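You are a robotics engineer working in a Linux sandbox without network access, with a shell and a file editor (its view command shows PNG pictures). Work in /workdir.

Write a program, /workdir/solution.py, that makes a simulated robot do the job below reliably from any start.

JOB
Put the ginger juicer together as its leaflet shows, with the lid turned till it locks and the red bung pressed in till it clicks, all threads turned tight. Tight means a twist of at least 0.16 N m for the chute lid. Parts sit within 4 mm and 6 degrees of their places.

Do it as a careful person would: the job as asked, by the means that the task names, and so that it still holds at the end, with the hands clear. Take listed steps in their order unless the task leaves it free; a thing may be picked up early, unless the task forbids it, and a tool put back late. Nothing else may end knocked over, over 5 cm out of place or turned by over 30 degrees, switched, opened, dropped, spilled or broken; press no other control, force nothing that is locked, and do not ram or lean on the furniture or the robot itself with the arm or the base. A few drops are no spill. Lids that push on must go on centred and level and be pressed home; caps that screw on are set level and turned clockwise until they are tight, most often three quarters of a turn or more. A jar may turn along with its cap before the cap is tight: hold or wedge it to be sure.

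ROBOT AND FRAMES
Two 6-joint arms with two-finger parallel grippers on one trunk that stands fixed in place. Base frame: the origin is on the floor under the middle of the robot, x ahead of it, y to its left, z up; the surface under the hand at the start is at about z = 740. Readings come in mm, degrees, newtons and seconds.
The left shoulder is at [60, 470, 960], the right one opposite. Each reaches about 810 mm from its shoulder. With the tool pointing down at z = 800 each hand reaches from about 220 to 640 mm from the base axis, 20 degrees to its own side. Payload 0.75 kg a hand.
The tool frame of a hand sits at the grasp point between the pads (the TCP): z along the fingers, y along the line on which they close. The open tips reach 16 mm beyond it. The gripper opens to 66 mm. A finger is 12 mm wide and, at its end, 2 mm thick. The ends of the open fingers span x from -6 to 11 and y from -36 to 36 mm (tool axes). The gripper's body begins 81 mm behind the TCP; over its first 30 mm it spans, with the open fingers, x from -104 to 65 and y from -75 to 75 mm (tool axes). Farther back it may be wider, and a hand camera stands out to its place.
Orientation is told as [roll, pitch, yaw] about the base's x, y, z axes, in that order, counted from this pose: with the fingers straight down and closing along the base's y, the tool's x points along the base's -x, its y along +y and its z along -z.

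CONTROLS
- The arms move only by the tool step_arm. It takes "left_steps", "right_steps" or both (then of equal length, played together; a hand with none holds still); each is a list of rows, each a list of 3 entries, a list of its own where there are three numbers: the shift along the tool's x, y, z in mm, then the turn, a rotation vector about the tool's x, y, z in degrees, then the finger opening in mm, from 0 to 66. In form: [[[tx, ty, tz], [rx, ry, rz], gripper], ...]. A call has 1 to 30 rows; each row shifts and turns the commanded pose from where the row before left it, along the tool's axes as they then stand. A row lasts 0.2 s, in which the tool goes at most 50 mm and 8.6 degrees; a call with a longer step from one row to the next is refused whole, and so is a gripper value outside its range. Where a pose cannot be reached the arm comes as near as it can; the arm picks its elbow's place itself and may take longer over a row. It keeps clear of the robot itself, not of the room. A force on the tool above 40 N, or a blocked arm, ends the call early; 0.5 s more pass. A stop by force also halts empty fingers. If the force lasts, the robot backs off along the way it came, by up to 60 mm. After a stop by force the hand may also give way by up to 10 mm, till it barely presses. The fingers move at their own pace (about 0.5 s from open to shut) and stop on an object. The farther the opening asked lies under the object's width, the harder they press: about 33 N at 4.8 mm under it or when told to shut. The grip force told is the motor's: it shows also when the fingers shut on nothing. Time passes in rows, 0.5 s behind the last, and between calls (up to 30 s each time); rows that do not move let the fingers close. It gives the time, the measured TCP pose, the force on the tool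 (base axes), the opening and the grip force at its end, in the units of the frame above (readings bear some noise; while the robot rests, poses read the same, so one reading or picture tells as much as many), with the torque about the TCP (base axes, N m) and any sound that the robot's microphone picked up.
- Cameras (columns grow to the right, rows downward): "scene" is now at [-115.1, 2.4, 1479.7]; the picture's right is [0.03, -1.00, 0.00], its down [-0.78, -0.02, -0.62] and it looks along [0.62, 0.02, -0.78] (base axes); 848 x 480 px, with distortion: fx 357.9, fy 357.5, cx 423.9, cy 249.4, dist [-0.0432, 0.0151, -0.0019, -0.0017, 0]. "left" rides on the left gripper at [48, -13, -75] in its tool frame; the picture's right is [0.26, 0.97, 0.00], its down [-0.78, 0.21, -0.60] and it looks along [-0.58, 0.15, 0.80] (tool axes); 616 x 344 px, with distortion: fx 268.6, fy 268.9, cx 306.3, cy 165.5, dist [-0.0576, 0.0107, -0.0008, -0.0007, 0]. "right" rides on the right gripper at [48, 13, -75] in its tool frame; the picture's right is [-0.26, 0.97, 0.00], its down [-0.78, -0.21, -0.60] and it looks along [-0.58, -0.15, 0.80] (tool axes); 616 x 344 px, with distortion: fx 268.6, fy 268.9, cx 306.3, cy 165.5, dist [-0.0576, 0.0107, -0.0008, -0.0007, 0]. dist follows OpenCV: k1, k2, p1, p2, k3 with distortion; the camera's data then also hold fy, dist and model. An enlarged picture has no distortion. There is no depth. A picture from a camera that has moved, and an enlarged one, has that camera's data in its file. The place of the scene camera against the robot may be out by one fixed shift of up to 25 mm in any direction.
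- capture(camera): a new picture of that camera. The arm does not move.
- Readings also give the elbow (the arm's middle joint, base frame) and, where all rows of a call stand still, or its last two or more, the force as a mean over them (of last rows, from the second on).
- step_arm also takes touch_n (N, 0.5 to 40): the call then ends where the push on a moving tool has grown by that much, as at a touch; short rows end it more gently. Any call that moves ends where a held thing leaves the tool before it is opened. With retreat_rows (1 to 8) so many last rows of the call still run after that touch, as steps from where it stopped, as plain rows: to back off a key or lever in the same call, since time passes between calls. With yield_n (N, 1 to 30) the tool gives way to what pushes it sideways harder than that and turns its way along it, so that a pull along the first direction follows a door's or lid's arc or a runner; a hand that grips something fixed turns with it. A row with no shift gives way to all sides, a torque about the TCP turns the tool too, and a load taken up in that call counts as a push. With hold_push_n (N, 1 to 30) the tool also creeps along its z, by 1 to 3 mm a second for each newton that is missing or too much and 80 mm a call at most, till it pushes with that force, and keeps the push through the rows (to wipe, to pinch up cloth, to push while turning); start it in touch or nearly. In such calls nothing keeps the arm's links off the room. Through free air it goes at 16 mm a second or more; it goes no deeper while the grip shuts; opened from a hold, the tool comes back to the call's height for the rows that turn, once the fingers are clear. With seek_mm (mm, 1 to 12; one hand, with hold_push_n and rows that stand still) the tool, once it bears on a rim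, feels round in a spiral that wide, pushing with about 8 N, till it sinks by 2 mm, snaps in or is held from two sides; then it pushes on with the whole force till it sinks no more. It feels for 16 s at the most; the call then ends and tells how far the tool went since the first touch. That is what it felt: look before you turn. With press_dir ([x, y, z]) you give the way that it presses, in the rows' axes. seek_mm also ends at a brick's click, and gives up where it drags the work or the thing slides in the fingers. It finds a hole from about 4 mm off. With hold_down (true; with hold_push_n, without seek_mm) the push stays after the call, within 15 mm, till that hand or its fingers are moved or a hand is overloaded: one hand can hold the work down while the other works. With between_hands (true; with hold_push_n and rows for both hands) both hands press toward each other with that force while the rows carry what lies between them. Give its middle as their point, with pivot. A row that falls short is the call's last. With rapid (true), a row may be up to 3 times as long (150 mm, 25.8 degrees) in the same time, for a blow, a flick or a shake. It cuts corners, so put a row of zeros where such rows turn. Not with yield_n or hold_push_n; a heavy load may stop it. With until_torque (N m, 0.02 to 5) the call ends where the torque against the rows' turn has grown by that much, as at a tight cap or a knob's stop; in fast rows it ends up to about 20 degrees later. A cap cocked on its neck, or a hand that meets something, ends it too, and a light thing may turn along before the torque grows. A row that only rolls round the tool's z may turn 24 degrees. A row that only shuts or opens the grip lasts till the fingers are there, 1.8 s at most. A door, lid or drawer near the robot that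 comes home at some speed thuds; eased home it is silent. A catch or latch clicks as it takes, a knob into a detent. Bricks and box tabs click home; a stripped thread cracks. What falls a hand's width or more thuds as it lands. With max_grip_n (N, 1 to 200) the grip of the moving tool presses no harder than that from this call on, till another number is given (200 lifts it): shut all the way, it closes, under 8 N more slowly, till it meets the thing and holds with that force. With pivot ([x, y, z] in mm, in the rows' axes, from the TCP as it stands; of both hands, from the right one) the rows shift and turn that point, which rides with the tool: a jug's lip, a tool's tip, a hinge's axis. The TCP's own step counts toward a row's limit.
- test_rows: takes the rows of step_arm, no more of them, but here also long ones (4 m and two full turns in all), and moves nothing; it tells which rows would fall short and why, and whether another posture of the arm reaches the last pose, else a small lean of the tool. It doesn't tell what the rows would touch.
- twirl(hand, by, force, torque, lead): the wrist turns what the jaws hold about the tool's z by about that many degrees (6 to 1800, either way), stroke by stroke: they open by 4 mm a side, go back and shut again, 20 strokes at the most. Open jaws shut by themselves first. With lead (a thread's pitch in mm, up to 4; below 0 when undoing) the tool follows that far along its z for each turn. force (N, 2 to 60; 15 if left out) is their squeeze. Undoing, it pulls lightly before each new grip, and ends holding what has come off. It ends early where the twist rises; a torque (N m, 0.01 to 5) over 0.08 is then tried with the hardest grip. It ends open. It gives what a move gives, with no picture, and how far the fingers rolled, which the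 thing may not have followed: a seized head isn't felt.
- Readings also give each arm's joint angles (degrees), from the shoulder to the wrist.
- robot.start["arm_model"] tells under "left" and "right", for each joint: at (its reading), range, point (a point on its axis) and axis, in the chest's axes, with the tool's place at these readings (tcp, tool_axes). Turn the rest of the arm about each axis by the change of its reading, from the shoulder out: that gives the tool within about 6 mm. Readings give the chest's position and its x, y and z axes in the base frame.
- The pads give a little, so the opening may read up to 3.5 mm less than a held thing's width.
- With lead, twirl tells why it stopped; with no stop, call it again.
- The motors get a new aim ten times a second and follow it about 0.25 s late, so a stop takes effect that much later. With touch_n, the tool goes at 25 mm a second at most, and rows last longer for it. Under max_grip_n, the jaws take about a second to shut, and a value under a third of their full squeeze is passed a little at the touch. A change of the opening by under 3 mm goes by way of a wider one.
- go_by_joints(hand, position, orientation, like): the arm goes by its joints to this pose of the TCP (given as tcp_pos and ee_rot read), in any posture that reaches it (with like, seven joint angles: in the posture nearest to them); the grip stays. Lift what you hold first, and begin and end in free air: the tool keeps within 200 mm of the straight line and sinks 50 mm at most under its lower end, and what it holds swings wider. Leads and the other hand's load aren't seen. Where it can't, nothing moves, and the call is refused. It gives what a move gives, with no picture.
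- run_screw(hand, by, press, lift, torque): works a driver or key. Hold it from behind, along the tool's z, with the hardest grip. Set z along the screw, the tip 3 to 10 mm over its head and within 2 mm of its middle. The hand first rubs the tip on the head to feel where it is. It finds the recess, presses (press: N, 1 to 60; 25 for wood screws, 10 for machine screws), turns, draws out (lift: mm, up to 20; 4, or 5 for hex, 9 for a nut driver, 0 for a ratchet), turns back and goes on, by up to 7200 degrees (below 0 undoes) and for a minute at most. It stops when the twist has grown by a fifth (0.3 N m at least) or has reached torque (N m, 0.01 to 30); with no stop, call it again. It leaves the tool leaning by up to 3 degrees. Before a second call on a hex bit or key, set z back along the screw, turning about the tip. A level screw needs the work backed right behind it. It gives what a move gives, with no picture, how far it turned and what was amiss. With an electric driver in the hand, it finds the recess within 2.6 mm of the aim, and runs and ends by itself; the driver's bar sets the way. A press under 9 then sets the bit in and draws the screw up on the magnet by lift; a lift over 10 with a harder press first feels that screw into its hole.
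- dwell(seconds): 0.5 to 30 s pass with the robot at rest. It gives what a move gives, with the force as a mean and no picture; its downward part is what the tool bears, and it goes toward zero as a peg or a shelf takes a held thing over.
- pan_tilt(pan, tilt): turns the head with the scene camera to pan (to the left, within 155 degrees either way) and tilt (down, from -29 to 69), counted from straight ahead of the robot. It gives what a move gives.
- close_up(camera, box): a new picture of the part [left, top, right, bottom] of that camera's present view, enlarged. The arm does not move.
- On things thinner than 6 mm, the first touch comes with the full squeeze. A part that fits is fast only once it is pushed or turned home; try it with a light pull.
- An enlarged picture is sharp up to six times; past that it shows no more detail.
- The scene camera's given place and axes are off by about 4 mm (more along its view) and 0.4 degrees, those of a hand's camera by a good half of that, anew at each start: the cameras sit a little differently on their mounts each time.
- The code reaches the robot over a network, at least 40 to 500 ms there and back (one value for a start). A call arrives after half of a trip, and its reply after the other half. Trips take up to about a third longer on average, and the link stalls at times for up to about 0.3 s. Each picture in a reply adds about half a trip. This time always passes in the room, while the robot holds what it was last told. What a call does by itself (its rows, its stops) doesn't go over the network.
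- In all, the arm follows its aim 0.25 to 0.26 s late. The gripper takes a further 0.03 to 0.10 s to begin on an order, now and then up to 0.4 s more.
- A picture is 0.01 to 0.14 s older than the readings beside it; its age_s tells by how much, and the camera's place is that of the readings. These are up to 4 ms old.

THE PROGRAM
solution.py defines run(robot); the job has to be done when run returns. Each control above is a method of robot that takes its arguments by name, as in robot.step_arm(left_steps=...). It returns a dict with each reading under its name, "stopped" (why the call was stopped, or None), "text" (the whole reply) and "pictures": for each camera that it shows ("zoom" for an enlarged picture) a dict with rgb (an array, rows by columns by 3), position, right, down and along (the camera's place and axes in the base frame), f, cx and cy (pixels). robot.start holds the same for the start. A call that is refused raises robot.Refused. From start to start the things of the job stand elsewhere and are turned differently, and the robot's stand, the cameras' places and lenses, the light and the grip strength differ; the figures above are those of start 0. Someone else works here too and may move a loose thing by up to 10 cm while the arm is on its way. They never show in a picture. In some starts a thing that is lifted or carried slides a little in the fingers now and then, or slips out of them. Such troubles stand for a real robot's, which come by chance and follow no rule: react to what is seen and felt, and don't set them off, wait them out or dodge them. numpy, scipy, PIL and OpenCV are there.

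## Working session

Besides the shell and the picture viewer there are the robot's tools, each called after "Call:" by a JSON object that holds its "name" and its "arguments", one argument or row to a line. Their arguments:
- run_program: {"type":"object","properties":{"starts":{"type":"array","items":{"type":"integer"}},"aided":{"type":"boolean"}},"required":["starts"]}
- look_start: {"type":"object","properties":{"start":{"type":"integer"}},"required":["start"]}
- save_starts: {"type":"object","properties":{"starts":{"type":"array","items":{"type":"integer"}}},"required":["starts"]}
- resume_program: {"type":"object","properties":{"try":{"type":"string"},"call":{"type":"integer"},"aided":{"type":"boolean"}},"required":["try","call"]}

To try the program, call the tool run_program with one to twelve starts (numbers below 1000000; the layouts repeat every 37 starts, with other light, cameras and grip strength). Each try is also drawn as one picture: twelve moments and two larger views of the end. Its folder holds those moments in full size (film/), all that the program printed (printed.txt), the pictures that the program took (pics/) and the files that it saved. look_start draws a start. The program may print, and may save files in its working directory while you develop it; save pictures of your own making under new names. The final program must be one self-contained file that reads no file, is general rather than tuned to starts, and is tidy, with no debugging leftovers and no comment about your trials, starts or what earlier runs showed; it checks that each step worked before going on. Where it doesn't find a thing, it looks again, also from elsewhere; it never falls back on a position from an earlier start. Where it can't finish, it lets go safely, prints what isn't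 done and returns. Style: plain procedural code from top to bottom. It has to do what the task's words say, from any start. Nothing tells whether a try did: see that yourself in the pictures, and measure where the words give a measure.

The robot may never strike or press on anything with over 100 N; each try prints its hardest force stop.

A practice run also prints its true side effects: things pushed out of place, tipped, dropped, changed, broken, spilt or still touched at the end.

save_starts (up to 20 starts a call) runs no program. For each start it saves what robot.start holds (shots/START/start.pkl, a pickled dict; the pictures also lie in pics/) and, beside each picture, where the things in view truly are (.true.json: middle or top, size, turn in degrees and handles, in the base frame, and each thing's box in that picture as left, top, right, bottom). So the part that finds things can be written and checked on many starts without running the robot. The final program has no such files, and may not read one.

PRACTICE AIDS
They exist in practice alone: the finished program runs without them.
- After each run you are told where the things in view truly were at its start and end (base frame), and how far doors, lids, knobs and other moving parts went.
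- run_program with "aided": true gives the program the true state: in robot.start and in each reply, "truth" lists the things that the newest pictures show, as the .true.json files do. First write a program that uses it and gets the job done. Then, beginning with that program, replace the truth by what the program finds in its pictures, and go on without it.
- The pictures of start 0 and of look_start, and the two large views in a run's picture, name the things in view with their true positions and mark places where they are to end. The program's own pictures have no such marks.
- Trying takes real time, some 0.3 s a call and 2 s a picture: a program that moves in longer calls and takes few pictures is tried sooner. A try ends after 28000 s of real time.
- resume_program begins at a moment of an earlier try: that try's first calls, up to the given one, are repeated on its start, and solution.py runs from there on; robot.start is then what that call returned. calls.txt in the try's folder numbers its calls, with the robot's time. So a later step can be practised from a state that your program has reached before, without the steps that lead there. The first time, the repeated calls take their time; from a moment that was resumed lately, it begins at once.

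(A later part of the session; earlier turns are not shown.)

```bash
cd /workdir; cat src/68_finding.py src/70_planning.py
```

```text
# ---------------------------------------------------------------- keeping track of where things are

SEARCH_ORDER = ('base', 'leaflet', 'bowl', 'lid', 'pulp cup', 'strainer', 'juice cup', 'pusher', 'cage', 'auger', 'bung',
                'sieve', 'hopper')


def loose_parts(job):
    held = [arm['held'] for arm in job['arms'].values()]
    return [name for name in PARTS if name in job['things'] and name not in job['mounted'] + held]


def forget(job, name):
    """Forget where a part was, so that it is searched for anew."""
    job['things'].pop(name, None)
    if name == 'bung' and name not in job['lifted']:
        job['things'].pop('holder', None)
    for record in (job['mounted'], job['fastened']):
        if name in record:
            record.remove(name)
    for arm in job['arms'].values():
        if arm['held'] == name:
            arm['held'] = None


def add_holder(job):
    """A bung that stands upright is in its holder."""
    things = job['things']
    if 'bung' in loose_parts(job) and things['bung']['T'][2, 2] > 0.9 and 'bung' not in job['lifted']:
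        things['holder'] = dict(shape=SHAPES['holder'], T=things['bung']['T'] @ frame(-HOLDER_DEPTH * UP))


def follow_board(job, view):
    """Find the board anew in a view."""
    board, tries = job['things']['board'], []
    for T in (board['T'], guess_board(view)):
        board['T'] = T
        tries.append((fit([view], [board], [play(job, 'board', 10.0)], others_than(job, None), 200)[0][0], board['T']))
    board['T'] = tries[tries[1][0] > tries[0][0] + 0.1][1]
    say('board', [round(t[0], 2) for t in tries], board['T'][:3, 3])  # dev


def follow_juicer(job, view):
    """Find the base, with all that is mounted on it, anew in a view."""
    juicer = [job['things'][name] for name in carried_by(job, 'base')]
    riding = [inverse(juicer[0]['T']) @ body['T'] for body in juicer]
    others = [thing for thing in others_than(job, None) if not any(thing is body for body in juicer)]

    def tried_at(T):
        for body, on_base in zip(juicer, riding):
            body['T'] = T @ on_base
        return fit([view], juicer, [play(job, 'base', 2.5)], others, 60)[0][0], juicer[0]['T']

    tries = [tried_at(juicer[0]['T'])]
    if tries[0][0] < 0.65:
        tries += [tried_at(refine(job, view, 'base', T, others)['T']) for T in likely_poses(job, view, 'base', others, False)]
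        tried_at(max(tries, key=lambda entry: entry[0])[1])
    if 'bowl' in job['mounted']:
        fit([view], juicer, [play(job, 'base', 0.5), play(job, 'bowl', 1.2)], others, 60)
    say('juicer', [round(t[0], 2) for t in tries])  # dev


def has_gone(job, view, name):
    """Whether a view clearly shows that a part is not where it was."""
    thing, others = job['things'][name], others_than(job, name)
    share, count = support([view], [thing], others)[0]
    if name in job['mounted']:
        return count > 60 and share < 0.3
    return count > 30 and likeness(view, thing, others) < 0.5


def survey(job):
    """Look over the table from the head: keep what still is where it was, and search for the rest."""
    things = job['things']
    view = table_view(job)
    if 'board' in things:
        follow_board(job, view)
    else:
        find_board(job, view)
        read_materials(job, job['scene'])
        search(job, job['scene'], ['leaflet'])
    read_materials(job, view)
    if 'base' in things:
        follow_juicer(job, view)
    for name in loose_parts(job) + job['mounted']:
        if has_gone(job, view, name):
            say('gone', name)  # dev
            forget(job, name)
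    search(job, view, SEARCH_ORDER)
    add_holder(job)
    report_survey(job, view)  # dev
    if 'base' not in things:
        raise Trouble('the base is not to be seen')


def shows(view, places, bodies):
    pixels, depth = project(view, places)
    shown = in_picture(view, pixels, depth, 0.15 * view['f'][0])
    shown[shown] = unhidden(view, places[shown], bodies)
    return shown


def vantage(job, arm, places):
    """The joints from which a hand's camera, well above all things, sees these places best; its worth, and which it sees."""
    bodies = others_than(job, arm['held'])
    height = 90 + max(surface([body])[:, 2].max() for body in bodies if body['shape'] is not SHAPES['leaflet'])
    tree, options = obstacles(job, arm['held']), []
    for x, y in itertools.product(range(280, 641, 90), range(-450, 451, 100)):
        for azimuth, tilt in itertools.product(range(0, 360, 45), (-10, 15, 40)):
            T = frame([x, y, max(height, 990)], about_z(azimuth) @ about_y(tilt) @ TOOL_DOWN)
            q = joints_to(arm, T, -8)
            if q is not None:
                view = dict(arm['views'][0], T=T @ arm['camera'])
                worth = np.minimum(350 / np.linalg.norm(places - view['T'][:3, 3], axis=1), 1) ** 3
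                options.append((worth @ shows(view, places, []), q, T, view, worth))
    best = (0.0, None, None)
    for hope, q, T, view, worth in sorted(options, key=lambda option: -option[0]):
        if hope > best[0] and clearance(job, tree, apply(T, np.vstack(hand_points(WIDEST))), 60.0) >= 60:
            shown = shows(view, places, bodies + finger_bodies(T, WIDEST, FINGER_SCREENS))
            best = max(best, (worth @ shown, q, shown & (worth > 0.3)), key=lambda option: option[0])
    return best


def take_bearings(job, arm):
    """Learn from pictures of the table, taken high above it, how far a hand truly is from where it reads."""
    park(job, other_arm(job, arm))
    marks = [job['things'][name] for name in ['base'] + loose_parts(job)]
    places = np.vstack([surface([mark])[::60] + 8 * UP for mark in marks])
    for attempt in range(4):
        if arm['oriented']:
            return
        arm['error'], arm['doubt'] = np.zeros(30), np.diag(ERROR_PRIOR ** 2)
        arm['opening'] = arm['opening'] if arm['held'] else WIDEST
        chosen = places[np.random.default_rng(attempt).random(len(places)) < 0.5 ** attempt]
        travel(job, arm, vantage(job, arm, chosen)[1])
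        arm['oriented'] = well_seen(look(job, arm), 'all', 0.62)
    if not arm['oriented']:
        raise Trouble('the %s hand does not find its bearings' % arm['hand'])


def hunt(job, name):
    """Look with the hands' cameras for a part: where it seemed to be, where the head does not see, and then everywhere."""
    seemed = [(surface([job['things'][name]])[::30] + 8 * UP, 1)] if name in job['things'] else []
    places = ground_grid(20.0).reshape(-1, 3) + 14 * UP
    tree = obstacles(job, name)
    places = places[(tree.query(places)[0] > 14) & (places[:, 0] > DECK_X)]
    hidden = ~shows(job['scene'], places, others_than(job, name))
    behind = ~unhidden(job['scene'], places, [job['things'][n] for n in ('leaflet',) if n in job['things']])
    for wanted, looks in seemed + [(places[hidden & ~behind], 3), (places[~behind], 3)]:
        for _ in range(looks):
            options = [(vantage(job, arm, wanted), arm) for arm in job['arms'].values()] if len(wanted) else []
            if not options or max(option[0][0] for option in options) < 1:
                break
            (_, q, shown), arm = max(options, key=lambda option: option[0][0])
            wanted = wanted[~shown]
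            park(job, other_arm(job, arm))
            take_bearings(job, arm)
            arm['opening'] = arm['opening'] if arm['held'] else WIDEST
            travel(job, arm, q)
            seen = look(job, arm, **{name: 2.0})
            if not well_seen(seen, name, 0.68):
                forget(job, name)
            if name not in job['things'] and well_seen(look(job, arm) if name in seen else seen, 'all', 0.45):
                read_materials(job, arm['views'][0])
                search(job, arm['views'][0], [name])
                report_survey(job, arm['views'][0])  # dev
            if name in job['things']:
                return add_holder(job)
    lose(job, name, 'is nowhere to be seen')


# ---------------------------------------------------------------- choosing grasps

TILTS = (-80, -73, -68, -62, -57, -50, -40, -30, -15, 0, 12, 22, 30, 37, 44, 50, 57, 62, 68, 73, 80)
AZIMUTHS = range(0, 360, 15)


def grasp_on(grip, azimuth, tilt):
    """The tool's pose in a part's frame; a positive tilt brings the hand's camera over the part."""
    radius, height, _, end = grip
    R = about_z(azimuth) @ about_y(tilt) @ TOOL_DOWN
    along_wall = -(tilt + 6) ** 3 / 20000 if radius else 0
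    return frame([0, 0, height], np.diag([1, end, end])) @ frame(about_z(azimuth) @ [along_wall, radius, 0] - R @ PAD, R)


def way_off(tool, grip, T):
    """The direction in which open fingers leave a part that is at T: upward, but straight back out of one that lies on its side."""
    return -tool[:3, 2] if grip[0] and grip[3] * T[2, 2] < 0.7 else way_out(tool)


def opening_for(grip, letting_go=False):
    return min(WIDEST, grip[2] + (9 if letting_go else 20))


@functools.cache
def grasps_of(name):
    """All ways to hold a part, by grip, tilt and azimuth: the grips, the tool's poses, and what speaks against each."""
    grips = [(side * grip[0],) + grip[1:] for grip in PARTS[name]['grips'] for side in ((-1, 1) if grip[0] else (1,))]
    poses = np.array([[[grasp_on(grip, azimuth, tilt) for azimuth in AZIMUTHS] for tilt in TILTS] for grip in grips])
    costs = np.full(poses.shape[:3], np.inf)
    for g, t, a in np.ndindex(costs.shape):
        pinched, tilt = grips[g][0] != 0, TILTS[t]
        if a and name != 'bowl':
            costs[g, t, a] = costs[g, t, 0]
        elif abs(tilt) < 60 or not pinched:
            if gap_to(SHAPES[name], apply(poses[g, t, a], hand_points(opening_for(grips[g]))[1])).min() > 5:
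                costs[g, t, a] = ((tilt - 30) / 40) ** 2 + (tilt / 60) ** 4 + pinched * (1.5 * (grips[0][0] == 0) + (tilt / 48) ** 6)
    return grips, poses, costs


def stance(job, arm, tree, T, width, retreat, least=2.5, slack=0.0):
    """What speaks against having the fingers at T and drawing them back from there, and the joints for T."""
    q = joints_to(arm, T, slack)
    high = None if q is None else joints_to(arm, raised(T, 1, retreat), slack)
    if high is None or np.abs(high - q).max() > 40:
        return np.inf, np.zeros(6)
    ends, body = hand_points(width)
    tips = clearance(job, tree, apply(T, ends), 12.0)
    rest = clearance(job, tree, np.vstack([apply(T, body), forearm_points(arm['hand'], q)]), 30.0) if tips > least else 0
    if rest < 7:
        return np.inf, q
    spare = np.min([q - JOINT_LOW, JOINT_HIGH - q, high - JOINT_LOW, JOINT_HIGH - high], axis=0)
    cramp = (np.maximum(1 - spare / [20, 8, 22, 30, 20, 10], 0) ** 2).sum()
    return 2.5 * cramp + 2 * (1 - tips / 12) ** 2 + 4 * (1 - rest / 30) ** 2 + 0.3 * abs(q[3]) / 90, q


def stances(job, arm, tree, name, T, rise=45, letting_go=False):
    """For all ways to hold a part that is at T: the cost of the arm's stance, and its joints."""
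    grips, poses, own = grasps_of(name)
    costs, joints, tools = np.full(own.shape, np.inf), np.zeros(own.shape + (6,)), T @ poses
    wrists = tools[..., :3, 3] - HAND_LENGTH * tools[..., :3, 2] - SHOULDER[arm['hand']]
    hopeful = (tools[..., 2, 2] < -0.15) & (np.abs(tools[..., 2, 1]) < 0.6) & (np.linalg.norm(wrists, axis=-1) < 630)
    for g, t, a in np.argwhere(hopeful & (own < np.inf)):
        tool = tools[g, t, a]
        cost, joints[g, t, a] = stance(job, arm, tree, tool, opening_for(grips[g], letting_go), rise * way_off(tool, grips[g], T))
        costs[g, t, a] = cost + 3 * tool[2, 1] ** 2
    return costs, joints


def swing_cost(turned):
    return (turned[..., 3] / 140) ** 4 + (turned[..., 5] / 200) ** 4


def spin_fits(job, name, spins, on_seat):
    """With which of these turns about its own axis a part can be left: the bowl has a lug, the auger a hexagon."""
    spins, thing = np.asarray(spins), job['things'][name]
    if name == 'bowl':
        return spins == 0
    if name != 'auger' or not on_seat:
        return np.ones(spins.shape, bool)
    if thing.get('keyed') and not thing['misfits']:
        return spins % 60 == 0
    return (np.abs(wrap(6 * (spins[..., None] - thing.get('misfits', [])[-2:]))) > 6 * 14).all(-1)


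def best_move(job, arm, name, taking, leaving, on_seat):
    """The best pairing of a stance for taking a part with one for leaving it."""
    grips, poses, own = grasps_of(name)
    costs = (own + taking[0])[..., None] + leaving[0][:, :, None, :] + swing_cost(taking[1][:, :, :, None] - leaving[1][:, :, None, :])
    costs = np.where(spin_fits(job, name, -np.subtract.outer(AZIMUTHS, AZIMUTHS), on_seat), costs, np.inf)
    g, t, a, b = np.unravel_index(costs.argmin(), costs.shape)
    return dict(cost=costs.min(), arm=arm, grip=grips[g], grasp=poses[g, t, a], release=poses[g, t, b])


def seat_of(job, name):
    """Where a part belongs now: on the axis of the part that takes it; the auger also has to meet the shaft."""
    base, into = job['things']['base']['T'], PARTS[name]['into']
    T = base @ frame(PARTS[name]['seat'])
    if name == 'bung':
        T[:3, 3] = apply(job['things'][into]['T'], PARTS[name]['seat'] - PARTS[into]['seat'])
    elif into != 'base':
        axis = job['things'][into]['T']
        mouth = apply(axis, [0, 0, T[2, 3] + PARTS[name]['entry'] - axis[2, 3]])[:2]
        T[:2, 3] += (mouth - T[:2, 3]) * (0.4 if name == 'auger' else 1)
    return T


def rise_from_seat(name):
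    return PARTS[name]['entry'] + 18 - PARTS[name]['fall']


def free_spots(job, name, lying, count):
    """Poses on the board, between the arms, in which a part can be left to be taken anew; the best come first."""
    board, form = job['things']['board']['T'], SHAPES[name]
    grid = np.stack(np.meshgrid(*[np.arange(-half + 30, half - 29, 12) for half in BOARD_HALF], [12.0]), -1)
    places = apply(board, grid.reshape(-1, 3))
    others = cKDTree(surface(others_than(job, name))[:, :2])
    farthest = np.max([np.linalg.norm((places - at)[:, :2], axis=1) for at in SHOULDER.values()], axis=0)
    standing = [(about_z(yaw), places) for yaw in (range(0, 360, 45) if name == 'bowl' else (0,))]
    spots = []
    for R, origins in lying_poses(job, name, places, 30) if lying else standing:
        points = form['skin'][:, :3] @ R.T
        rim, foot = (p[ConvexHull(p[:, :2], qhull_options='QJ').vertices] for p in (points, points[points[:, 2] < points[:, 2].min() + 6]))
        rim = np.vstack([rim[::1 + len(rim) // 24], points[::len(points) // 12]])
        room = others.query((origins[:, None] + rim)[..., :2], distance_upper_bound=60)[0].min(1)
        on_board = (np.abs(apply(inverse(board), origins[:, None] + foot)[..., :2]) < BOARD_HALF - 6).all((1, 2))
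        merit = np.where(on_board & (room > 14), 2.5 * np.minimum(room, 50) - np.maximum(farthest, 560), -np.inf)
        for rank in range(count):
            if merit.max() > -np.inf:
                spots.append((merit.max() - 100 * rank, frame(origins[merit.argmax()], R)))
                merit[np.linalg.norm(places - places[merit.argmax()], axis=1) < 55] = -np.inf
    return [T for _, T in sorted(spots, key=lambda spot: -spot[0])]


def shunning(tried, name, T, found):
    """Stances at T, made dearer where the hand's pose is like one of those that were tried in vain."""
    apart = [np.linalg.norm((T @ grasps_of(name)[1] - pose)[..., :3, :] / [0.6, 0.6, 0.6, 25], axis=(-2, -1)) for pose in tried]
    return found[0] + 2.0 * sum(np.exp(-distance ** 2) for distance in apart), found[1]


def plan_move(job, name, to_seat):
    """The next move for a part: to its seat, or to a spot from which it gets there more easily."""
    arms, tree, T = job['arms'].values(), obstacles(job, name), job['things'][name]['T']
    seat = raised(seat_of(job, name), PARTS[name]['fall'])
    leaving = [stances(job, arm, tree, name, seat, rise_from_seat(name), True) for arm in arms]
    goals = [([shunning(job['brought'][name][1:], name, seat, found) for found in leaving], None, 0.0)]

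    def cheapest(here, goals):
        moves = [dict(best_move(job, arm, name, *pair, spot is None), spot=spot, onward=onward)
                 for there, spot, onward in goals for arm, *pair in zip(arms, here, there)]
        moves = [dict(move, cost=move['cost'] * (1 if move['spot'] is None else 0.5) + move['onward']) for move in moves]
        return min(moves, key=lambda move: move['cost'])

    taking = [shunning(job['tried'][name], name, T, stances(job, arm, tree, name, T)) for arm in arms]
    best, enough = cheapest(taking, goals) if to_seat else dict(cost=np.inf), 4.5
    for lying in (False, True) if T[2, 2] < 0.7 else (False,):
        for spot in free_spots(job, name, lying, 3 if lying or name == 'bowl' else 6):
            if best['cost'] < enough:
                break
            there = [stances(job, arm, tree, name, spot) for arm in arms]
            goal = (there, spot, cheapest(there, goals if lying else goals[:1])['cost'] + 2.0)
            best, enough = min(best, cheapest(taking, [goal]), key=lambda move: move['cost']), enough + 0.2
            if not lying and goal[2] < np.inf:
                goals.append(goal)
    return best


def best_spin(job, arm, spot, spins=range(0, 360, 5)):
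    """The turn about its own axis with which the held part is best left on a spot (None for its seat), and its cost."""
    name = arm['held']
    T, rise = (raised(seat_of(job, name), PARTS[name]['fall']), rise_from_seat(name)) if spot is None else (spot, 30)
    tree, options = obstacles(job, name), [(np.inf, 0)]
    for spin in itertools.compress(spins, spin_fits(job, name, spins, spot is None)):
        tool = T @ frame(R=about_z(spin)) @ arm['grasp']
        cost, q = stance(job, arm, tree, tool, opening_for(arm['grip'], True), rise * way_off(tool, arm['grip'], T), 1.0, 3.0)
        options.append((cost + 3 * tool[2, 1] ** 2 + swing_cost(q - arm['q']), spin))
    return min(options)
```

```bash
cd /workdir; cat src/80_handling.py src/82_fetching.py
```

```text
# ---------------------------------------------------------------- taking and placing

def depth_of(thing, tool, grip, out):
    """How far the fingers have to draw back from a grasp to be clear of the part."""
    points = surface([thing])
    aside = np.linalg.norm(np.cross(points - apply(tool, PAD), out), axis=1)
    near = points[aside < aside.min() + grip[2] / 2 + 14]
    return max((near @ out).max() - (apply(tool, hand_points(opening_for(grip))[0]) @ out).min(), 0.0)


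def hover(job, arm, T, out, heights):
    """Travel to the first of these heights over T that the arm reaches; it is the way back from there on."""
    for height in heights:
        q = joints_to(arm, raised(T, height, out), 4)
        if q is not None:
            travel(job, arm, q)
            arm['exit'] = raised(T, height, out)
            return
    raise Trouble('a pose is out of reach')


def withdraw(job, arm):
    """Draw the hand back the way it came in."""
    T, arm['exit'] = arm['exit'], None
    if T is not None:
        glide(job, arm, T, 7)


def lose(job, name, why):
    if name in PARTS:
        forget(job, name)
    raise Trouble('the %s %s' % (name, why))


def is_there(job, seen, name, share):
    """Whether a thing shows where it is thought to be. Less is asked of one that has been found there time and again."""
    return well_seen(seen, name, max(share - 0.06 * len(job['tried'][name][1:]), 0.42))


def end_for_end(thing):
    return thing['T'] @ frame(2 * thing['shape']['middle'] * UP, np.diag([1, -1, -1]))


def sight(job, arm, name):
    """Look at a part that is to be taken. Tells whether it lies as it was thought to.

    The head cannot tell well which end of a fallen part is which, nor whether a part is on the board or beyond its edge.
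    """
    thing = job['things'][name]
    before, fallen = thing['T'], thing['T'][2, 2] < 0.7
    seen = look(job, arm, middle_of(thing) if fallen else None, **{name: 2.0})
    if fallen or not well_seen(seen, name, 0.7):
        fitted, ray = thing['T'], job['scene']['T'][:3, 3] - middle_of(thing)
        starts = [fitted, end_for_end(thing)] if fallen else [before]
        starts += [raised(before, height / ray[2], ray) for height in (-12, -6, 6, 12) if not well_seen(seen, name, 0.6)]
        share = refit(job, arm['views'], name, starts, 3.5, 7)
        if share > 0.6 and (fallen or not well_seen(seen, name, share - 0.05)):
            seen = look(job, arm, **{name: 1.0})
        else:
            thing['T'] = fitted
    if not is_there(job, seen, name, 0.6):
        arm['oriented'] = well_seen(seen, 'all', 0.3)
        lose(job, name, 'is not where it was')
    for other in loose_parts(job):
        if other in seen and seen[other][0] < 0.3 and seen[other][1] > 60 and len(job['tried'][name]) < 3:
            lose(job, other, 'is not where it was')
    turned = lacks_key(job, name) and find_key(job, arm['views'][0])
    return not turned and angle_between(before[:3, 2], thing['T'][:3, 2]) < 25


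def is_empty(arm):
    return arm['width'] < max(0.5 * arm['grip'][2] - 5, 0.3)


def sits_between_pads(arm, seen, share):
    pads = [PAD + [x, side * arm['width'] / 2, z] for x in (-4, 4) for side in (-1, 1) for z in (-8, 0, 4)]
    return well_seen(seen, arm['held'], share) and gap_to(SHAPES[arm['held']], apply(arm['grasp'], pads)).min() < 3.5


def check_hold(job, arm, from_head=None, **loose):
    """Look, make sure that the part still is in the hand, and note whether it is sure how it sits there."""
    name = arm['held']
    seen = look(job, arm, from_head, **loose)
    if not sits_between_pads(arm, seen, 0.55 if name in ('bowl', 'auger') else 0.7):
        set_fingers(job, arm, 0)
        if not is_empty(arm):
            look(job, arm, middle_of(job['things'][name]))
            fit_held(job, arm, arm['views'], (0, -20, 20, -45, 45))
            seen = look(job, arm, from_head, **loose)
    arm['sure'] = sits_between_pads(arm, seen, 0.48)
    if is_empty(arm) or not arm['sure']: say('hold', arm['width'], seen.get(name))  # dev
    if is_empty(arm):
        lose(job, name, 'is not in the hand')
    return seen


def approach(job, name, move):
    """Bring the open hand over a thing, as for the planned grasp."""
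    arm, thing, grip = move['arm'], job['things'][name], move['grip']
    park(job, other_arm(job, arm))
    take_bearings(job, arm)
    tool = thing['T'] @ move['grasp']
    out = way_off(tool, grip, thing['T'])
    depth = depth_of(thing, tool, grip, out)
    arm['opening'] = WIDEST if lacks_key(job, name) else opening_for(grip)
    hover(job, arm, tool, out, [depth + 28, depth + 18, depth + 9])


def seize(job, name, move):
    """Lower the fingers round a thing and shut them."""
    arm, thing, grip, grasp = move['arm'], job['things'][name], move['grip'], move['grasp']
    out = way_off(thing['T'] @ grasp, grip, thing['T'])
    depth = depth_of(thing, thing['T'] @ grasp, grip, out)
    if arm['opening'] > opening_for(grip):
        set_fingers(job, arm, opening_for(grip))
    settle(job, arm, raised(thing['T'] @ grasp, depth + 5, out), within=2.0)
    if not is_there(job, look(job, arm, **{name: 0.7}), name, 0.55):
        lose(job, name, 'is not where it was')
    tool = thing['T'] @ grasp
    arm['exit'] = raised(tool, depth + 9, out)
    settle(job, arm, raised(tool, depth + 3, out), within=1.0 if arm['opening'] == WIDEST else 1.6)
    glide(job, arm, tool, 5)
    for _ in range(3):
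        if 1.8 < np.linalg.norm(miss(arm, tool, PAD)) < 9:
            nudge(job, arm, tool)
    say('take miss', miss(arm, tool, PAD))  # dev
    if miss(arm, tool, PAD) @ out > 5:
        raise Trouble('the fingers do not get round the %s' % name)
    held = inverse(thing['T']) @ true_pose(arm)
    arm['grip'], arm['grasp'] = grip, held @ frame([0, apply(inverse(held), grasp[:3, 3])[1], 0])
    set_fingers(job, arm, 0)
    say('width', arm['width'])  # dev
    if is_empty(arm):
        lose(job, name, 'is not between the fingers')


def lift(job, arm, name):
    """Lift a part that the fingers are shut on, clear of what it stands on or in."""
    on_juicer = np.linalg.norm((job['things'][name]['T'] - seat_of(job, name))[:2, 3]) < 15
    rises = [PARTS[name]['entry'] + more for more in (18, 8)] if on_juicer else [30, 20, 12]
    rise = next((rise for rise in rises if joints_to(arm, raised(true_pose(arm), rise), 4) is not None), rises[-1])
    arm['held'], arm['exit'] = name, None
    job['lifted'].add(name)
    glide(job, arm, raised(true_pose(arm), rise), 6)
    check_hold(job, arm)
    job['tried'][name].clear()
    if lacks_key(job, name) and find_key(job, arm['views'][0]):
        arm['grasp'] = inverse(job['things'][name]['T']) @ true_pose(arm)


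def choose_place(job, arm, to_seat, spot):
    """Where the held part is to be left, as it now sits in the hand: as planned if that can be done, else on a free spot.

    None stands for its seat.
    """
    name = arm['held']
    if spot is not None and best_spin(job, arm, spot)[0] < np.inf:
        return spot
    if to_seat and arm['sure'] and best_spin(job, arm, None)[0] < np.inf:
        return None
    for lying in (False, True):
        options = [(best_spin(job, arm, T, range(0, 360, 15))[0], T) for T in free_spots(job, name, lying, 6)]
        if options and min(cost for cost, _ in options) < np.inf:
            return min(options, key=lambda option: option[0])[1]
    raise Trouble('there is no place to leave the %s' % name)


def hand_for(arm, T, height):
    """Where the hand is when the part that it holds is so high over T."""
    return raised(T @ arm['grasp'], height)


def foot_of(arm):
    return inverse(arm['grasp'])[:3, 3]


def too_high(arm, T, height):
    return miss(arm, hand_for(arm, T, height), foot_of(arm))[2]


def line_up(job, arm, place, entry, fall, loose):
    """Bring the held part over its place and start it into what takes it. Tells whether it went in."""
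    hover(job, arm, hand_for(arm, place(), entry), UP, [20, 13, 7])
    for height in (entry + 7, entry + 3):
        seen = check_hold(job, arm, apply(place(), entry * UP) if loose else None, **loose)
        if loose and (seen['all'][0] < 0.5 or (seen['base'][0] < 0.4 and seen['base'][1] > 150)):
            arm['oriented'] = seen['all'][0] > 0.5
            raise Trouble('the juicer is not where it was')
        if loose and not arm['sure']:
            raise Trouble('the %s has shifted in the hand' % arm['held'])
        settle(job, arm, hand_for(arm, place(), height), foot_of(arm), within=2.0 if height > entry + 5 or not loose else 0.9)
        say('hover miss', miss(arm, hand_for(arm, place(), height), foot_of(arm)))  # dev
    arm['exit'] = hand_for(arm, place(), entry + 10)
    if entry - fall < 15:
        return True
    glide(job, arm, hand_for(arm, place(), entry - 9), 4)
    look(job, arm)
    say('entry miss', miss(arm, hand_for(arm, place(), entry - 9), foot_of(arm)))  # dev
    return too_high(arm, place(), entry - 9) < 7.5


def set_down(job, arm, T, fall):
    """Lower the held part till it is as near to T as it is let fall. Tells whether it got there."""
    if too_high(arm, T, fall) > 7:
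        glide(job, arm, hand_for(arm, T, fall), 4)
    for beyond in (0.5, 2.0, 4.0):
        if 0.7 + 0.4 * fall < too_high(arm, T, fall) < 16 - 4 * beyond:
            nudge(job, arm, hand_for(arm, T, fall - beyond), False)
    look(job, arm)
    say('seat miss', arm['held'], miss(arm, hand_for(arm, T, fall), foot_of(arm)))  # dev
    return too_high(arm, T, fall) < 3.5 + 0.1 * fall


def let_go(job, arm, T):
    """Stop pressing, open the fingers and draw them off the part, which is to come to rest at T."""
    send(job, arm, [aim_for(arm, arm['q'], 0)])
    name, tool = arm['held'], true_pose(arm)
    thing, out = job['things'][name], way_off(tool, arm['grip'], T)
    released, thing['T'], arm['held'] = thing['T'], T, None
    set_fingers(job, arm, opening_for(arm['grip'], True))
    depth = depth_of(dict(thing, T=released), tool, arm['grip'], out)
    rise = next((depth + more for more in (22, 14) if joints_to(arm, raised(tool, depth + more, out), 4) is not None), depth + 6)
    arm['exit'] = raised(tool, rise, out)
    withdraw(job, arm)
    return released


def is_seated(job, name):
    T, seat = job['things'][name]['T'], seat_of(job, name)
    off = apply(inverse(seat), T[:3, 3])
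    if np.linalg.norm(off) < 30: say('seated?', name, off, angle_between(T[:3, 2], UP))  # dev
    return (np.hypot(*off[:2]) < 3.8 and -3 - PARTS[name]['sinks'] < off[2] < 2.8
            and angle_between(T[:3, 2], UP) < (9 if name == 'bung' else 4.5))


def check_seat(job, arm, name, starts):
    """Find from the last look how a part rests that was left on its seat. One that does not sit right is not mounted."""
    share = refit(job, arm['views'], name, starts, 1.0, 1.5)
    if name == 'bung' and share < 0.62:
        share = refit(job, arm['views'], name, [job['things'][name]['T']] + stuck_poses(job, name), 1.5, 5)
    if share < 0.5:
        lose(job, name, 'has not stayed on its seat')
    if not is_seated(job, name):
        job['mounted'].remove(name)


def put(job, arm, to_seat, spot=None):
    """Set the held part on its seat, or on a spot of the board, let go and see how it has come to rest."""
    name = arm['held']
    info, spot = PARTS[name], choose_place(job, arm, to_seat, spot)
    entry, fall, loose = (info['entry'], info['fall'], under(name)) if spot is None else (0, 0, {})
    spins = range(0, 360, 5)

    def place():
        return (seat_of(job, name) if spot is None else spot) @ frame(R=about_z(spin))

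    for _ in range(3):
        cost, spin = best_spin(job, arm, spot, spins)
        if cost == np.inf:
            raise Trouble('the hand cannot bring the %s to its place' % name)
        if line_up(job, arm, place, entry, fall, loose):
            if set_down(job, arm, place(), fall) or spot is not None:
                break
            job['things'][name].setdefault('misfits', []).append(spin)
        withdraw(job, arm)
        spins = [other for other in spins if abs(other - spin) > 5 or name == 'bowl']
    else:
        raise Trouble('the %s does not go down' % name)
    thing = job['things'][name]
    released = let_go(job, arm, place())
    job['mounted'] += [name] * (spot is None)
    look(job, arm, middle_of(thing), **{name: 1.0}, **loose)
    if spot is None:
        return check_seat(job, arm, name, [thing['T'], released])
    if refit(job, arm['views'], name, [thing['T'], released], 2.5, 4) < 0.62:
        if refit(job, arm['views'], name, [thing['T'], end_for_end(thing)], 2.5, 4) < 0.5:
            lose(job, name, 'has not stayed where it was put')


def move_part(job, name, to_seat=True):
    """One move of a part towards its seat; onto it only if that is asked for."""
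    for arm in job['arms'].values():
        if arm['held']:
            take_bearings(job, arm)
            return put(job, arm, to_seat and arm['held'] == name)
    if name not in job['things'] or job['things'][name].pop('doubtful', False) or len(job['tried'][name]) % 3 == 2:
        hunt(job, name)
    thing, move = job['things'][name], plan_move(job, name, to_seat)
    if move['cost'] == np.inf:
        thing['doubtful'] = True
        raise Trouble('no hand can take the %s to its place' % name)
    report_plan(job, name, move)  # dev
    arm = move['arm']
    job['tried'][name].append(thing['T'] @ move['grasp'])
    approach(job, name, move)
    if not sight(job, arm, name):
        job['tried'][name].pop()
        withdraw(job, arm)
    elif is_seated(job, name):
        job['mounted'].append(name)
        withdraw(job, arm)
    else:
        seize(job, name, move)
        lift(job, arm, name)
        if move['spot'] is None:
            job['brought'][name].append(seat_of(job, name) @ move['release'])
        put(job, arm, to_seat, move['spot'])


# ---------------------------------------------------------------- fetching parts from behind the base

SHAFT_GRIP = (0, 115, 10.8, 1)
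SOFTNESS = np.array([0.35, 0.15, 0.15, 0.4, 0.4, 0.0])
HARD = 8.0
LIFT = 20.0


def cost_of_taking(job, name):
    tree, T = obstacles(job, name), job['things'][name]['T']
    return min((grasps_of(name)[2] + stances(job, arm, tree, name, T)[0]).min() for arm in job['arms'].values())


def with_base_slid(job, by):
    """The job as it would stand with the base slid lengthwise by so many mm."""
    base = job['things']['base']
    return dict(job, things=dict(job['things'], base=dict(base, T=base['T'] @ frame([by, 0, 0]))))


def when_due(job, name):
    """The job as it will stand when a part's turn comes."""
    later = dict(job, things=dict(job['things']))
    for other in itertools.takewhile(lambda other: other != name, PARTS):
        later['things'][other] = dict(shape=SHAPES[other], T=later['things']['base']['T'] @ frame(PARTS[other]['seat']))
    return later


def plan_slide(job, by):
    """The arm and the grasp on the shaft with which the base is best slid lengthwise; at no finite cost if it has no room."""
    ends = [(end['things']['base']['T'], obstacles(end, None)) for end in (job, with_base_slid(job, by))]
    swept = np.vstack([apply(between(ends[0][0], ends[1][0], share), SHAPES['base']['skin'][::2, :3]) for share in (0.3, 0.65, 1)])
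    if obstacles(job, 'base').query(swept)[0].min() < 10 or ground_under(job, apply(ends[1][0], [np.sign(by) * 140, 0, 0])) != BOARD_Z:
        return dict(cost=np.inf)
    moves = []
    for arm, azimuth, tilt in itertools.product(job['arms'].values(), AZIMUTHS, (-44, -30, 0, 15, 30, 44)):
        grasp = grasp_on(SHAFT_GRIP, azimuth, tilt)
        (first, q0), (last, q1) = (stance(job, arm, tree, T @ grasp, opening_for(SHAFT_GRIP), 35 * UP) for T, tree in ends)
        moves.append(dict(cost=first + last + swing_cost(3 * (q1 - q0)) + (tilt / 60) ** 2, arm=arm, grip=SHAFT_GRIP, grasp=grasp))
    return min(moves, key=lambda move: move['cost'])


def drag(job, arm, goal):
    """Pull what the fingers grip to a point on the same level. The aim leads by as much as the pull bends the soft joints."""
    start, pull = true_pose(arm), 12.0
    for _ in range(22):
        here = np.r_[true_pose(arm)[:2, 3], goal[2]]
        ahead = goal - here
        q = joints_to(arm, frame(here + min(np.linalg.norm(ahead), 10) * unit(ahead), start[:3, :3]), 5)
        if np.linalg.norm(ahead) < 8 or q is None:
            break
        torques = np.degrees(jacobian(arm['hand'], q)[:3].T @ (pull * unit(ahead) + LIFT * UP)) / 1000
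        reply = send(job, arm, np.linspace(arm['aim'], aim_for(arm, q, 0) + SOFTNESS * torques, 5)[1:])
        went = (true_pose(arm)[:3, 3] - here) @ unit(ahead)
        pull = np.clip(pull + 0.6 * (9 - went), 0, 30)
        say('drag', true_pose(arm)[:3, 3], round(went), round(pull), last_force(arm['hand']), last_text(), tr_line('base', 'board'))  # dev
        if reply['stopped'] and is_empty(arm):
            break
    send(job, arm, np.linspace(arm['aim'], aim_for(arm, arm['q'], 0), 5)[1:])


def slide_base(job, by, move):
    """Draw the bare base lengthwise by its shaft. The board may creep along, so all is surveyed anew."""
    arm, base = move['arm'], job['things']['base']
    say('SLIDE', by, arm['hand'], move['cost'], tr_line('base', 'board'))  # dev
    approach(job, 'base', move)
    look(job, arm, base=1.5)
    seize(job, 'base', move)
    gripped = true_pose(arm)[:3, 3]
    drag(job, arm, gripped + by * base['T'][:3, 0])
    base['T'], arm['held'] = raised(base['T'], 1, (true_pose(arm)[:3, 3] - gripped) * [1, 1, 0]), 'base'
    let_go(job, arm, base['T'])
    park(job, arm)
    for name in loose_parts(job):
        forget(job, name)
    survey(job)
    say('slid', tr_line('base', 'board'))  # dev


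def cost_of_fetching(job, name):
    return max(cost_of_taking(job, name), plan_move(job, name, False)['cost'] - 3)


def fetch(job, name):
    """One step towards having a part where it can be taken when its turn comes. Tells whether there is nothing left to gain."""
    if name not in job['things'] or job['things'][name].pop('doubtful', False):
        hunt(job, name)
    if name not in loose_parts(job):
        return move_part(job, name, False)
    later = cost_of_taking(when_due(job, name), name)
    if later < HARD:
        return True
    now = cost_of_fetching(job, name)
    slides = [(by, plan_slide(job, by)) for by in (-140, -110, -80, -50, 50, 80, 110, 140) if now > HARD]
    slides = [(cost_of_fetching(with_base_slid(job, by), name) + abs(by) / 200, by, move) for by, move in slides if move['cost'] < np.inf]
    cost, by, move = min(slides, key=lambda slide: slide[0], default=(np.inf, 0, None))
    say('FETCH', name, now, later, [(round(c, 1), b) for c, b, _ in slides])  # dev
    if cost < now - 3:
        return slide_base(job, by, move)
    if now < later - 3:
        return move_part(job, name, False)
    return True
```

```bash
cd /workdir; cat src/85_fastening.py src/90_main.py; cat dev/driver.py; cat dev/harness.py
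```

```text
# ---------------------------------------------------------------- pressing the bung home

SPOUT_UNDERSIDE = 13.0
BUNG_HEIGHT = 22.2


def pinch_on(azimuth, pitch, side, height):
    """The tool's pose in the bowl's frame with one finger over the bung and one under the spout."""
    z = about_z(azimuth) @ about_y(pitch) @ [1.0, 0, 0]
    y = about_z(azimuth) @ about_y(pitch) @ (side * UP)
    R = np.column_stack([np.cross(y, z), y, z])
    return frame([PARTS['bung']['seat'][0], 0, height] - R @ PAD, R)


def plan_pinch(job, height, opening):
    """The best arm and direction from which to squeeze the bung into the spout."""
    tree, bowl = obstacles(job, None), job['things']['bowl']['T']
    options = [(np.inf, None, None)]
    for arm, azimuth, pitch, side in itertools.product(job['arms'].values(), range(-120, 121, 10), (5, 9, 13), (-1, 1)):
        T = bowl @ pinch_on(azimuth, pitch, side, height)
        cost = stance(job, arm, tree, T, opening, -45 * T[:3, 2], 1.5)[0] + ((pitch - 5) / 6) ** 2
        options.append((cost, arm, (azimuth, pitch, side)))
    return min(options, key=lambda option: option[0])


def press_bung(job):
    """Squeeze bung and spout between the fingers, so that the bowl does not tip, till the bung clicks."""
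    things = job['things']
    top = PARTS['bung']['seat'][2] - PARTS['bowl']['seat'][2] + BUNG_HEIGHT
    height, opening = (top + SPOUT_UNDERSIDE) / 2 + 0.5, top - SPOUT_UNDERSIDE + 10
    cost, arm, way = plan_pinch(job, height, opening)
    if arm is None:
        raise Trouble('no hand can reach under the spout')
    say('PINCH', arm['hand'], way, cost)  # dev

    def hand_at(back):
        return things['bowl']['T'] @ pinch_on(*way, height) @ frame([0, 0, -back])

    park(job, other_arm(job, arm))
    take_bearings(job, arm)
    arm['opening'] = opening
    hover(job, arm, hand_at(0), -hand_at(0)[:3, 2], [48, 40])
    for back in (24, 20):
        if not well_seen(look(job, arm, bung=0.7, **under('bung')), 'bung', 0.45):
            check_seat(job, arm, 'bung', [seat_of(job, 'bung')])
        if 'bung' not in job['mounted']:
            raise Trouble('the bung leans in the spout')
        settle(job, arm, hand_at(back), within=1.2, weights=(0.7, 0.7, 1))
        say('miss', miss(arm, hand_at(back), PAD))  # dev
    arm['exit'] = hand_at(45)
    glide(job, arm, hand_at(0), 5)
    look(job, arm, bung=0.5)
    settle(job, arm, hand_at(0), within=1.6, weights=(1, 1, 0.7))
    say('miss', miss(arm, hand_at(0), PAD))  # dev
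    heard = len(job['sounds'])
    job['pinches'] += 1
    set_fingers(job, arm, 0)
    if len(job['sounds']) == heard:
        set_fingers(job, arm, 0)
    clicked = any('snap' in sound or 'click' in sound for sound in job['sounds'][heard:])
    home = abs(arm['width'] - (top - PARTS['bung']['sinks'] - SPOUT_UNDERSIDE)) < 3
    say('pinch', arm['width'], job['sounds'][heard:], tr_line('bowl', 'bung'))  # dev
    set_fingers(job, arm, opening - 3)
    arm['exit'] = raised(true_pose(arm), -45, true_pose(arm)[:3, 2])
    withdraw(job, arm)
    things['bung']['T'] = raised(seat_of(job, 'bung'), -PARTS['bung']['sinks'] * clicked)
    seen = look(job, arm, middle_of(things['bung']), bung=0.5, bowl=1.5, base=0.3)
    say(tr_line('bowl', 'bung'))  # dev
    if clicked and (home or well_seen(seen, 'bung', 0.45)):
        return job['fastened'].append('bung')
    resting = seat_of(job, 'bung')
    check_seat(job, arm, 'bung', [resting, raised(resting, -PARTS['bung']['sinks'])])
    sunk = job['pinches'] > 2 and (resting - things['bung']['T'])[2, 3] > PARTS['bung']['sinks'] - 1.5
    if 'bung' in job['mounted'] and (clicked or sunk):
        job['fastened'].append('bung')


# ---------------------------------------------------------------- turning the lid

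TURNING_GRIP = 18.0
TIGHT = 0.24
LID_TRAVEL = 180.0
SHORT_STROKE = 34.0


def plan_strokes(job):
    """The arm, tilt and azimuths for the longest easy clockwise stroke around the lid's chute."""
    tree, centre = obstacles(job, 'lid'), job['things']['lid']['T'][:3, 3]
    best = (0.0, None)
    for arm, tilt in itertools.product(job['arms'].values(), (-60, -52, -44, -36, -28, 44, 57)):
        outward = bearing(centre - SHOULDER[arm['hand']]) + (180 if tilt > 0 else 0)
        arc, worth, before = [], 0.0, None
        for azimuth in outward + np.arange(55, -56, -5):
            cost, q = stance(job, arm, tree, frame(centre) @ grasp_on(PARTS['lid']['grips'][0], azimuth, tilt), WIDEST, 25 * UP)
            if cost > 2.2 or (arc and np.abs(q - before).max() > 20):
                arc, worth = [], 0.0
            if cost <= 2.2:
                arc, worth, before = arc + [azimuth], worth + 1 / (1 + cost) / (1 + (tilt / 80) ** 2), q
                if worth > best[0]:
                    best = (worth, (arm, tilt, arc[0], arc[-1]))
    if best[1] is None or best[1][2] - best[1][3] < 15:
        raise Trouble('no hand can turn the lid')
    return best[1]


def circle(job, arm, pose_at, start, end, step, **options):
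    """Move the fingers through the poses for the azimuths from start to end."""
    path = [joints_to(arm, pose_at(a), 5) for a in np.linspace(start, end, 2 + int(abs(end - start) / step))[1:]]
    if any(q is None for q in path):
        raise Trouble('a turn is out of reach')
    return drive(job, arm, path, **options)


def turn_lid(job):
    """Turn the lid clockwise by its chute, stroke by stroke, till the twist has stopped two strokes at the thread's end.

    Near that end the strokes are short, because pads that slip on for long lever the bowl off the base.
    """
    lid, grip, sinks = job['things']['lid'], PARTS['lid']['grips'][0], PARTS['lid']['sinks']
    arm, tilt, start, end = plan_strokes(job)
    say('STROKES', arm['hand'], tilt, start - end)  # dev

    def hand_at(azimuth, height=-1.0):
        return frame(lid['T'][:3, 3] + height * UP - 2.5 * np.sign(tilt) * heading(azimuth)) @ grasp_on(grip, azimuth, tilt)

    park(job, other_arm(job, arm))
    take_bearings(job, arm)
    arm['opening'] = WIDEST
    azimuth, stops = (start + end) / 2, 0
    hover(job, arm, hand_at(azimuth), UP, [36, 26])
    look(job, arm, lid=0.7, **under('lid'))
    settle(job, arm, hand_at(azimuth, 22), within=2.0)
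    glide(job, arm, hand_at(azimuth))
    for _ in range(5 + int(LID_TRAVEL / (start - end))):
        half = np.clip(LID_TRAVEL + 15 - job['lid_turn'], min(SHORT_STROKE, start - end), start - end) / 2
        first, last = (start + end) / 2 + half, (start + end) / 2 - half
        for goal in np.linspace(azimuth, first, 2 + int(abs(first - azimuth) / 60))[1:]:
            circle(job, arm, hand_at, azimuth, goal, 7.0)
            azimuth, arm['exit'] = goal, hand_at(goal, 25)
            if not well_seen(look(job, arm, lid=0.7), 'lid'):
                raise Trouble('the lid is not to be seen')
        settle(job, arm, hand_at(first, 0), within=1.4)
        set_fingers(job, arm, 0, max_grip_n=TURNING_GRIP)
        before = true_pose(arm)
        reply = circle(job, arm, hand_at, first, last, 3.5, until_torque=TIGHT)
        stroke = -turn_of(true_pose(arm)[:3, :3] @ before[:3, :3].T)[2]
        gripped = abs(arm['width'] - grip[2]) < 5
        say('stroke', round(job['lid_turn']), round(stroke), arm['width'], last_force(arm['hand']), last_text(), tr_line('bowl', 'lid'))  # dev
        set_fingers(job, arm, WIDEST, max_grip_n=200)
        azimuth, arm['exit'] = first - stroke, raised(true_pose(arm), 26)
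        job['lid_turn'] += stroke * gripped
        stops += gripped and 'torque' in str(reply['stopped']) and job['lid_turn'] > LID_TRAVEL - 5
        lid['T'][2, 3] = max(lid['T'][2, 3] - sinks * stroke / LID_TRAVEL, seat_of(job, 'lid')[2, 3] - sinks)
        if stops == 2:
            break
    withdraw(job, arm)
    look(job, arm, middle_of(lid), lid=1.0, **under('lid'))
    refit(job, arm['views'], 'lid', [lid['T']], 1.0, 1.5)
    say(tr_line('base', 'bowl', 'lid'))  # dev
    if stops < 2 or not is_seated(job, 'lid'):
        raise Trouble('the lid does not get tight')
    job['fastened'].append('lid')


# ---------------------------------------------------------------- the job

FASTENING = {'bung': press_bung, 'lid': turn_lid}
MOST_TRIES = 20


def steps_left(job):
    """What is still to do, in the leaflet's order."""
    steps = [(verb, name) for name in PARTS for verb in ('mount', 'fasten') if verb == 'mount' or name in FASTENING]
    return [(verb, name) for verb, name in steps if name not in job['mounted' if verb == 'mount' else 'fastened']]


def begin(robot):
    """Calibrate the hands' cameras, swing the arms out of the head's view and point the head at the table."""
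    job = dict(robot=robot, things={}, mounted=[], fastened=[], lifted=set(), pinches=0, lid_turn=0.0, sounds=[],
               tried=collections.defaultdict(list), brought=collections.defaultdict(list),
               arms={hand: new_arm(robot.start, hand) for hand in HANDS})
    JOB.update(job); job = JOB  # dev
    for arm in job['arms'].values():
        calibrate_camera(arm, robot.start)
        drive(job, arm, rows_through(arm['hand'], [arm['q'], rest_for(arm)]))
    for pan, tilt in ((0, 50), (-6, 46), (6, 54)):
        robot.pan_tilt(pan=pan, tilt=tilt)
        job['scene'], job['things'] = view_of(robot.capture(camera='scene')['pictures']['scene']), {}
        try:
            survey(job)
            break
        except Trouble as trouble:
            print('Looking again:', trouble)
    return job


def clear_hands(job):
    """Draw both hands out of the work and to their rest. A hand keeps a part that it holds."""
    for arm in job['arms'].values():
            if arm['held']:
                check_hold(job, arm)
        if not arm['held'] and arm['opening'] < arm['width'] + 4:
            set_fingers(job, arm, max(arm['width'] + 9, 20), max_grip_n=200)
        for retreat in (lambda: withdraw(job, arm), lambda: park(job, arm), lambda: glide(job, arm, raised(true_pose(arm), 40)),
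                        lambda: park(job, arm)):
                if np.abs(rest_for(arm) - arm['q']).max() > 4:
                    retreat()


def attempt(job, action, *arguments):
    """Do something. After any trouble, step back and survey the table anew."""
    checkpoint(job, action, arguments)  # dev
    try:
        return action(job, *arguments)
    except Exception as trouble:
        say('TROUBLE', trouble if isinstance(trouble, Trouble) else traceback.format_exc(), last_text())  # dev
        print('Stepping back:', trouble)
        clear_hands(job)
            survey(job)


def prepare(job):
    """Find every part and bring forward those that the base or the growing juicer would hide from the hands."""
    for arm in job['arms'].values():
        attempt(job, take_bearings, arm)
    for name in PARTS:
        for _ in range(6):
            if attempt(job, fetch, name):
                break


def assemble(job):
    """Do the steps in their order, each till it has worked, and look the juicer over at the end."""
    tries = collections.Counter()
    while steps_left(job):
        step = verb, name = steps_left(job)[0]
        tries[step] += 1 if name in job['things'] else 3
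        if tries[step] > MOST_TRIES:
            return
        if verb == 'mount':
            attempt(job, move_part, name)
        else:
            attempt(job, FASTENING[name])
        if not steps_left(job):
            clear_hands(job)
            attempt(job, survey)


def run(robot):
    job = begin(robot)
    if 'base' in job['things']:
        prepare(job)
        assemble(job)
        for arm in job['arms'].values():
            if arm['held']:
                attempt(job, put, arm, False)
        clear_hands(job)
    left = ['%s the %s' % step for step in steps_left(job)]
    print('Not done: ' + ', '.join(left) if left else 'The juicer is put together.')
exec(open('/workdir/dev/harness.py').read())
dev_run=run
def run(robot): dev_run(robot)
import sys, re, traceback, shutil; sys.path.insert(0,'/workdir/dev')
exec(open(globals().get('LOAD','/workdir/dev/load.py')).read()); exec(open('/workdir/dev/truthjob.py').read())
from devlib import Log
JOB={}
def call_no(): return len(JOB['robot'].log)-1+JOB.get('call0',0)
def say(*a):
    with open('said.txt','a') as f: print(f"[{call_no()}]",*a,file=f)
def latest_truth(n=2):
    return {KEY[t['name']]:t for _,k,r in JOB['robot'].log[-n:] for t in r.get('truth',[]) if t['name'] in KEY}
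def centre_of(n,T): return apply(JOB.get('fix',np.eye(4))@T,np.array([0,0,SHAPES[n]['skin'][:,2].max()/2])-np.array(OFFS.get(n,[0,0,0.])))
def report_look(job,arm,views,seen,rig):
    k=call_no(); th=job['things']
    names=[n for n in seen if n!='all']
    for i,view in enumerate(views):
        img=overlay(view,[th[n] for n in names],scale=924/view['image'].shape[1])
        Image.fromarray(img[:516]).save(f'look{k-len(views)+1+i:03d}.jpg',quality=85)
    tr=latest_truth(); msg=''
    for n in names:
        if n in tr and (n==arm['held'] or n==job.get('focus')):
            msg+=f" {n}: e {(centre_of(n,th[n]['T'])-tr[n]['centre']).round(1)} tilt {angle_between(th[n]['T'][:3,2],UP):.1f}/{tr[n]['tilt']} foot {tr[n]['foot_top_z'][0]}"
    say('look',arm['hand'][0],' '.join(f"{n[:5]}={a:.2f}/{b}" for n,(a,b) in seen.items() if b>15),'shift',rig['shift'].round(1),msg)
def report_survey(job,view):
    tr=latest_truth(14); th=job['things']
    if 'fix' not in job and 'base' in tr and 'base' in th:
        E=np.array([np.array(tr[n]['centre'])-centre_of(n,th[n]['T']) for n in th if n in tr and n not in('board',)])
        job['fix']=frame(np.median(E,axis=0)*[1,1,0])
    Image.fromarray(overlay(view,list(th.values()))).save(f'survey{call_no():03d}.jpg',quality=85)
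    say('SURVEY missing',[n for n in SEARCH_ORDER if n not in th],'fix',job.get('fix',np.eye(4))[:2,3],
        ' '.join(f"{n}:e{np.linalg.norm(centre_of(n,t['T'])-tr[n]['centre']):.0f}" for n,t in th.items() if n in tr and n!='board' and np.linalg.norm(centre_of(n,t['T'])-tr[n]['centre'])>3))
def report_plan(job,name,m):
    job['focus']=name; g=m['grasp']
    say('PLAN',name,m['arm']['hand'],m['grip'],'tilt',round(np.degrees(np.arctan2(g[2,0],-g[2,2]))),'cost',round(m['cost'],1),'' if m['spot'] is None else f"relay {m['spot'][:3,3].round()} {m['spot'][2,2]:.1f}")
def checkpoint(job,action,arguments):
    if os.path.exists(f'state{call_no():03d}.pkl') and action is fetch: return
    d={a:b for a,b in job.items() if a not in('robot','things','cands')}; d['things']={n:{a:b for a,b in t.items() if a!='shape'} for n,t in job['things'].items()}
    slim=lambda v:{**{a:b for a,b in v.items() if a!='layers'},'image':np.zeros(v['image'].shape[:2]+(0,)),'screens':[]}
    d['scene']=slim(d['scene']); d['arms']={h:dict(a,views=[slim(a['views'][0])]) for h,a in d['arms'].items()}
    pickle.dump(d,open(f'state{call_no():03d}.pkl','wb')); say('STEP',action.__name__,[a for a in arguments if not isinstance(a,dict)],round(time.process_time()))
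def load_state(path):
    d=pickle.load(open(path,'rb'))
    for n,t in d['things'].items(): t['shape']=SHAPES[n]
    return d
def restore(robot,path):
    JOB.update(load_state(path)); JOB['robot']=Log(robot); JOB['call0']=int(re.search(r'state(\d+)',path)[1])
    for h,a in JOB['arms'].items(): a['joints']=a.get('joints',robot.start.get(h+'_joint angles'))
    return JOB
def start_no(): return int(os.getcwd().split('start')[-1].split('_')[0])
def tr_line(*names):
    t=latest_truth(); return ' '.join(f"{n}:{t[n]['centre']} y{t[n]['yaw']:.0f} t{t[n]['tilt']} {t[n]['foot_top_z']}" for n in names if n in t)
def last_text(n=1):
    return [l for l in JOB['robot'].log[-n][2]['text'].splitlines() if not re.match(r'(time|left_|right_|chest|head|.* joints allow)',l)][:3]
def last_force(h):
    r=[r for n,k,r in JOB['robot'].log if h+'_ft_force' in r][-1]; return r[h+'_ft_force'],r[h+'_ft_torque']
real_run=run
def run(robot):
    try:
        if globals().get('STATE'):
            job=restore(robot,STATE); job['lifted'] or prepare(job); assemble(job); clear_hands(job); print('left',steps_left(job))
        else: real_run(Log(robot))
    except Exception: traceback.print_exc(file=sys.stdout)
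    finally:
        if 'robot' in JOB: JOB['robot'].save(); print(JOB['sounds'])
_ls=load_state
def load_state(path):
    d=_ls(path); d.setdefault('lifted',{k[1] for k in d.get('tries',[]) if len(k)==3}); d.setdefault('lid_turn',0.0); d.setdefault('slid',0.0); d.setdefault('pinches',0); d.setdefault('tried',collections.defaultdict(list)); d.setdefault('brought',collections.defaultdict(list)); return d
if globals().get('DROPS'):
    real_travel=travel; real_hunt=hunt
    def travel(job,arm,goal):
        n=arm['held']; rng=np.random.default_rng([start_no(),list(PARTS).index(n) if n in PARTS else 0])
        if n in DROPS and n not in job.setdefault('dropped',set()) and goal is not None and rng.random()<DROPS[n]:
            job['dropped'].add(n)
            rows=rows_through(arm['hand'],route(job,arm,goal)[0]); k=max(1,int(rng.uniform(0.1,0.85)*len(rows)))
            drive(job,arm,rows[:k]); at=true_pose(arm)[:3,3].round()
            arm['opening']=min(arm['width']+10,66); drive(job,arm,rows[k:k+1] or rows[-1:]); set_fingers(job,arm,0)
            raise Trouble(f'INJECTED DROP of {n} at {at}')
        return real_travel(job,arm,goal)
    real_assemble=assemble
    def assemble(job):
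        for _ in range(4):
            real_assemble(job)
            left=steps_left(job)
            if not left or left[0][1] in('bowl','lid'): return
            n=left[0][1]; say('GIVEN UP',n); print('GIVEN UP',n)
            for arm in job['arms'].values():
                if arm['held']: attempt(job,put,arm,False)
            if n in job['things']: job['things']['junk '+n]=job['things'][n]
            job['things'][n]=dict(shape=SHAPES[n],T=seat_of(job,n)); job['mounted'].append(n); job['fastened'].append(n); job.setdefault('phantom',set()).add(n)
    real_has_gone=has_gone
    def has_gone(job,view,name): return name not in job.get('phantom',()) and real_has_gone(job,view,name)
```

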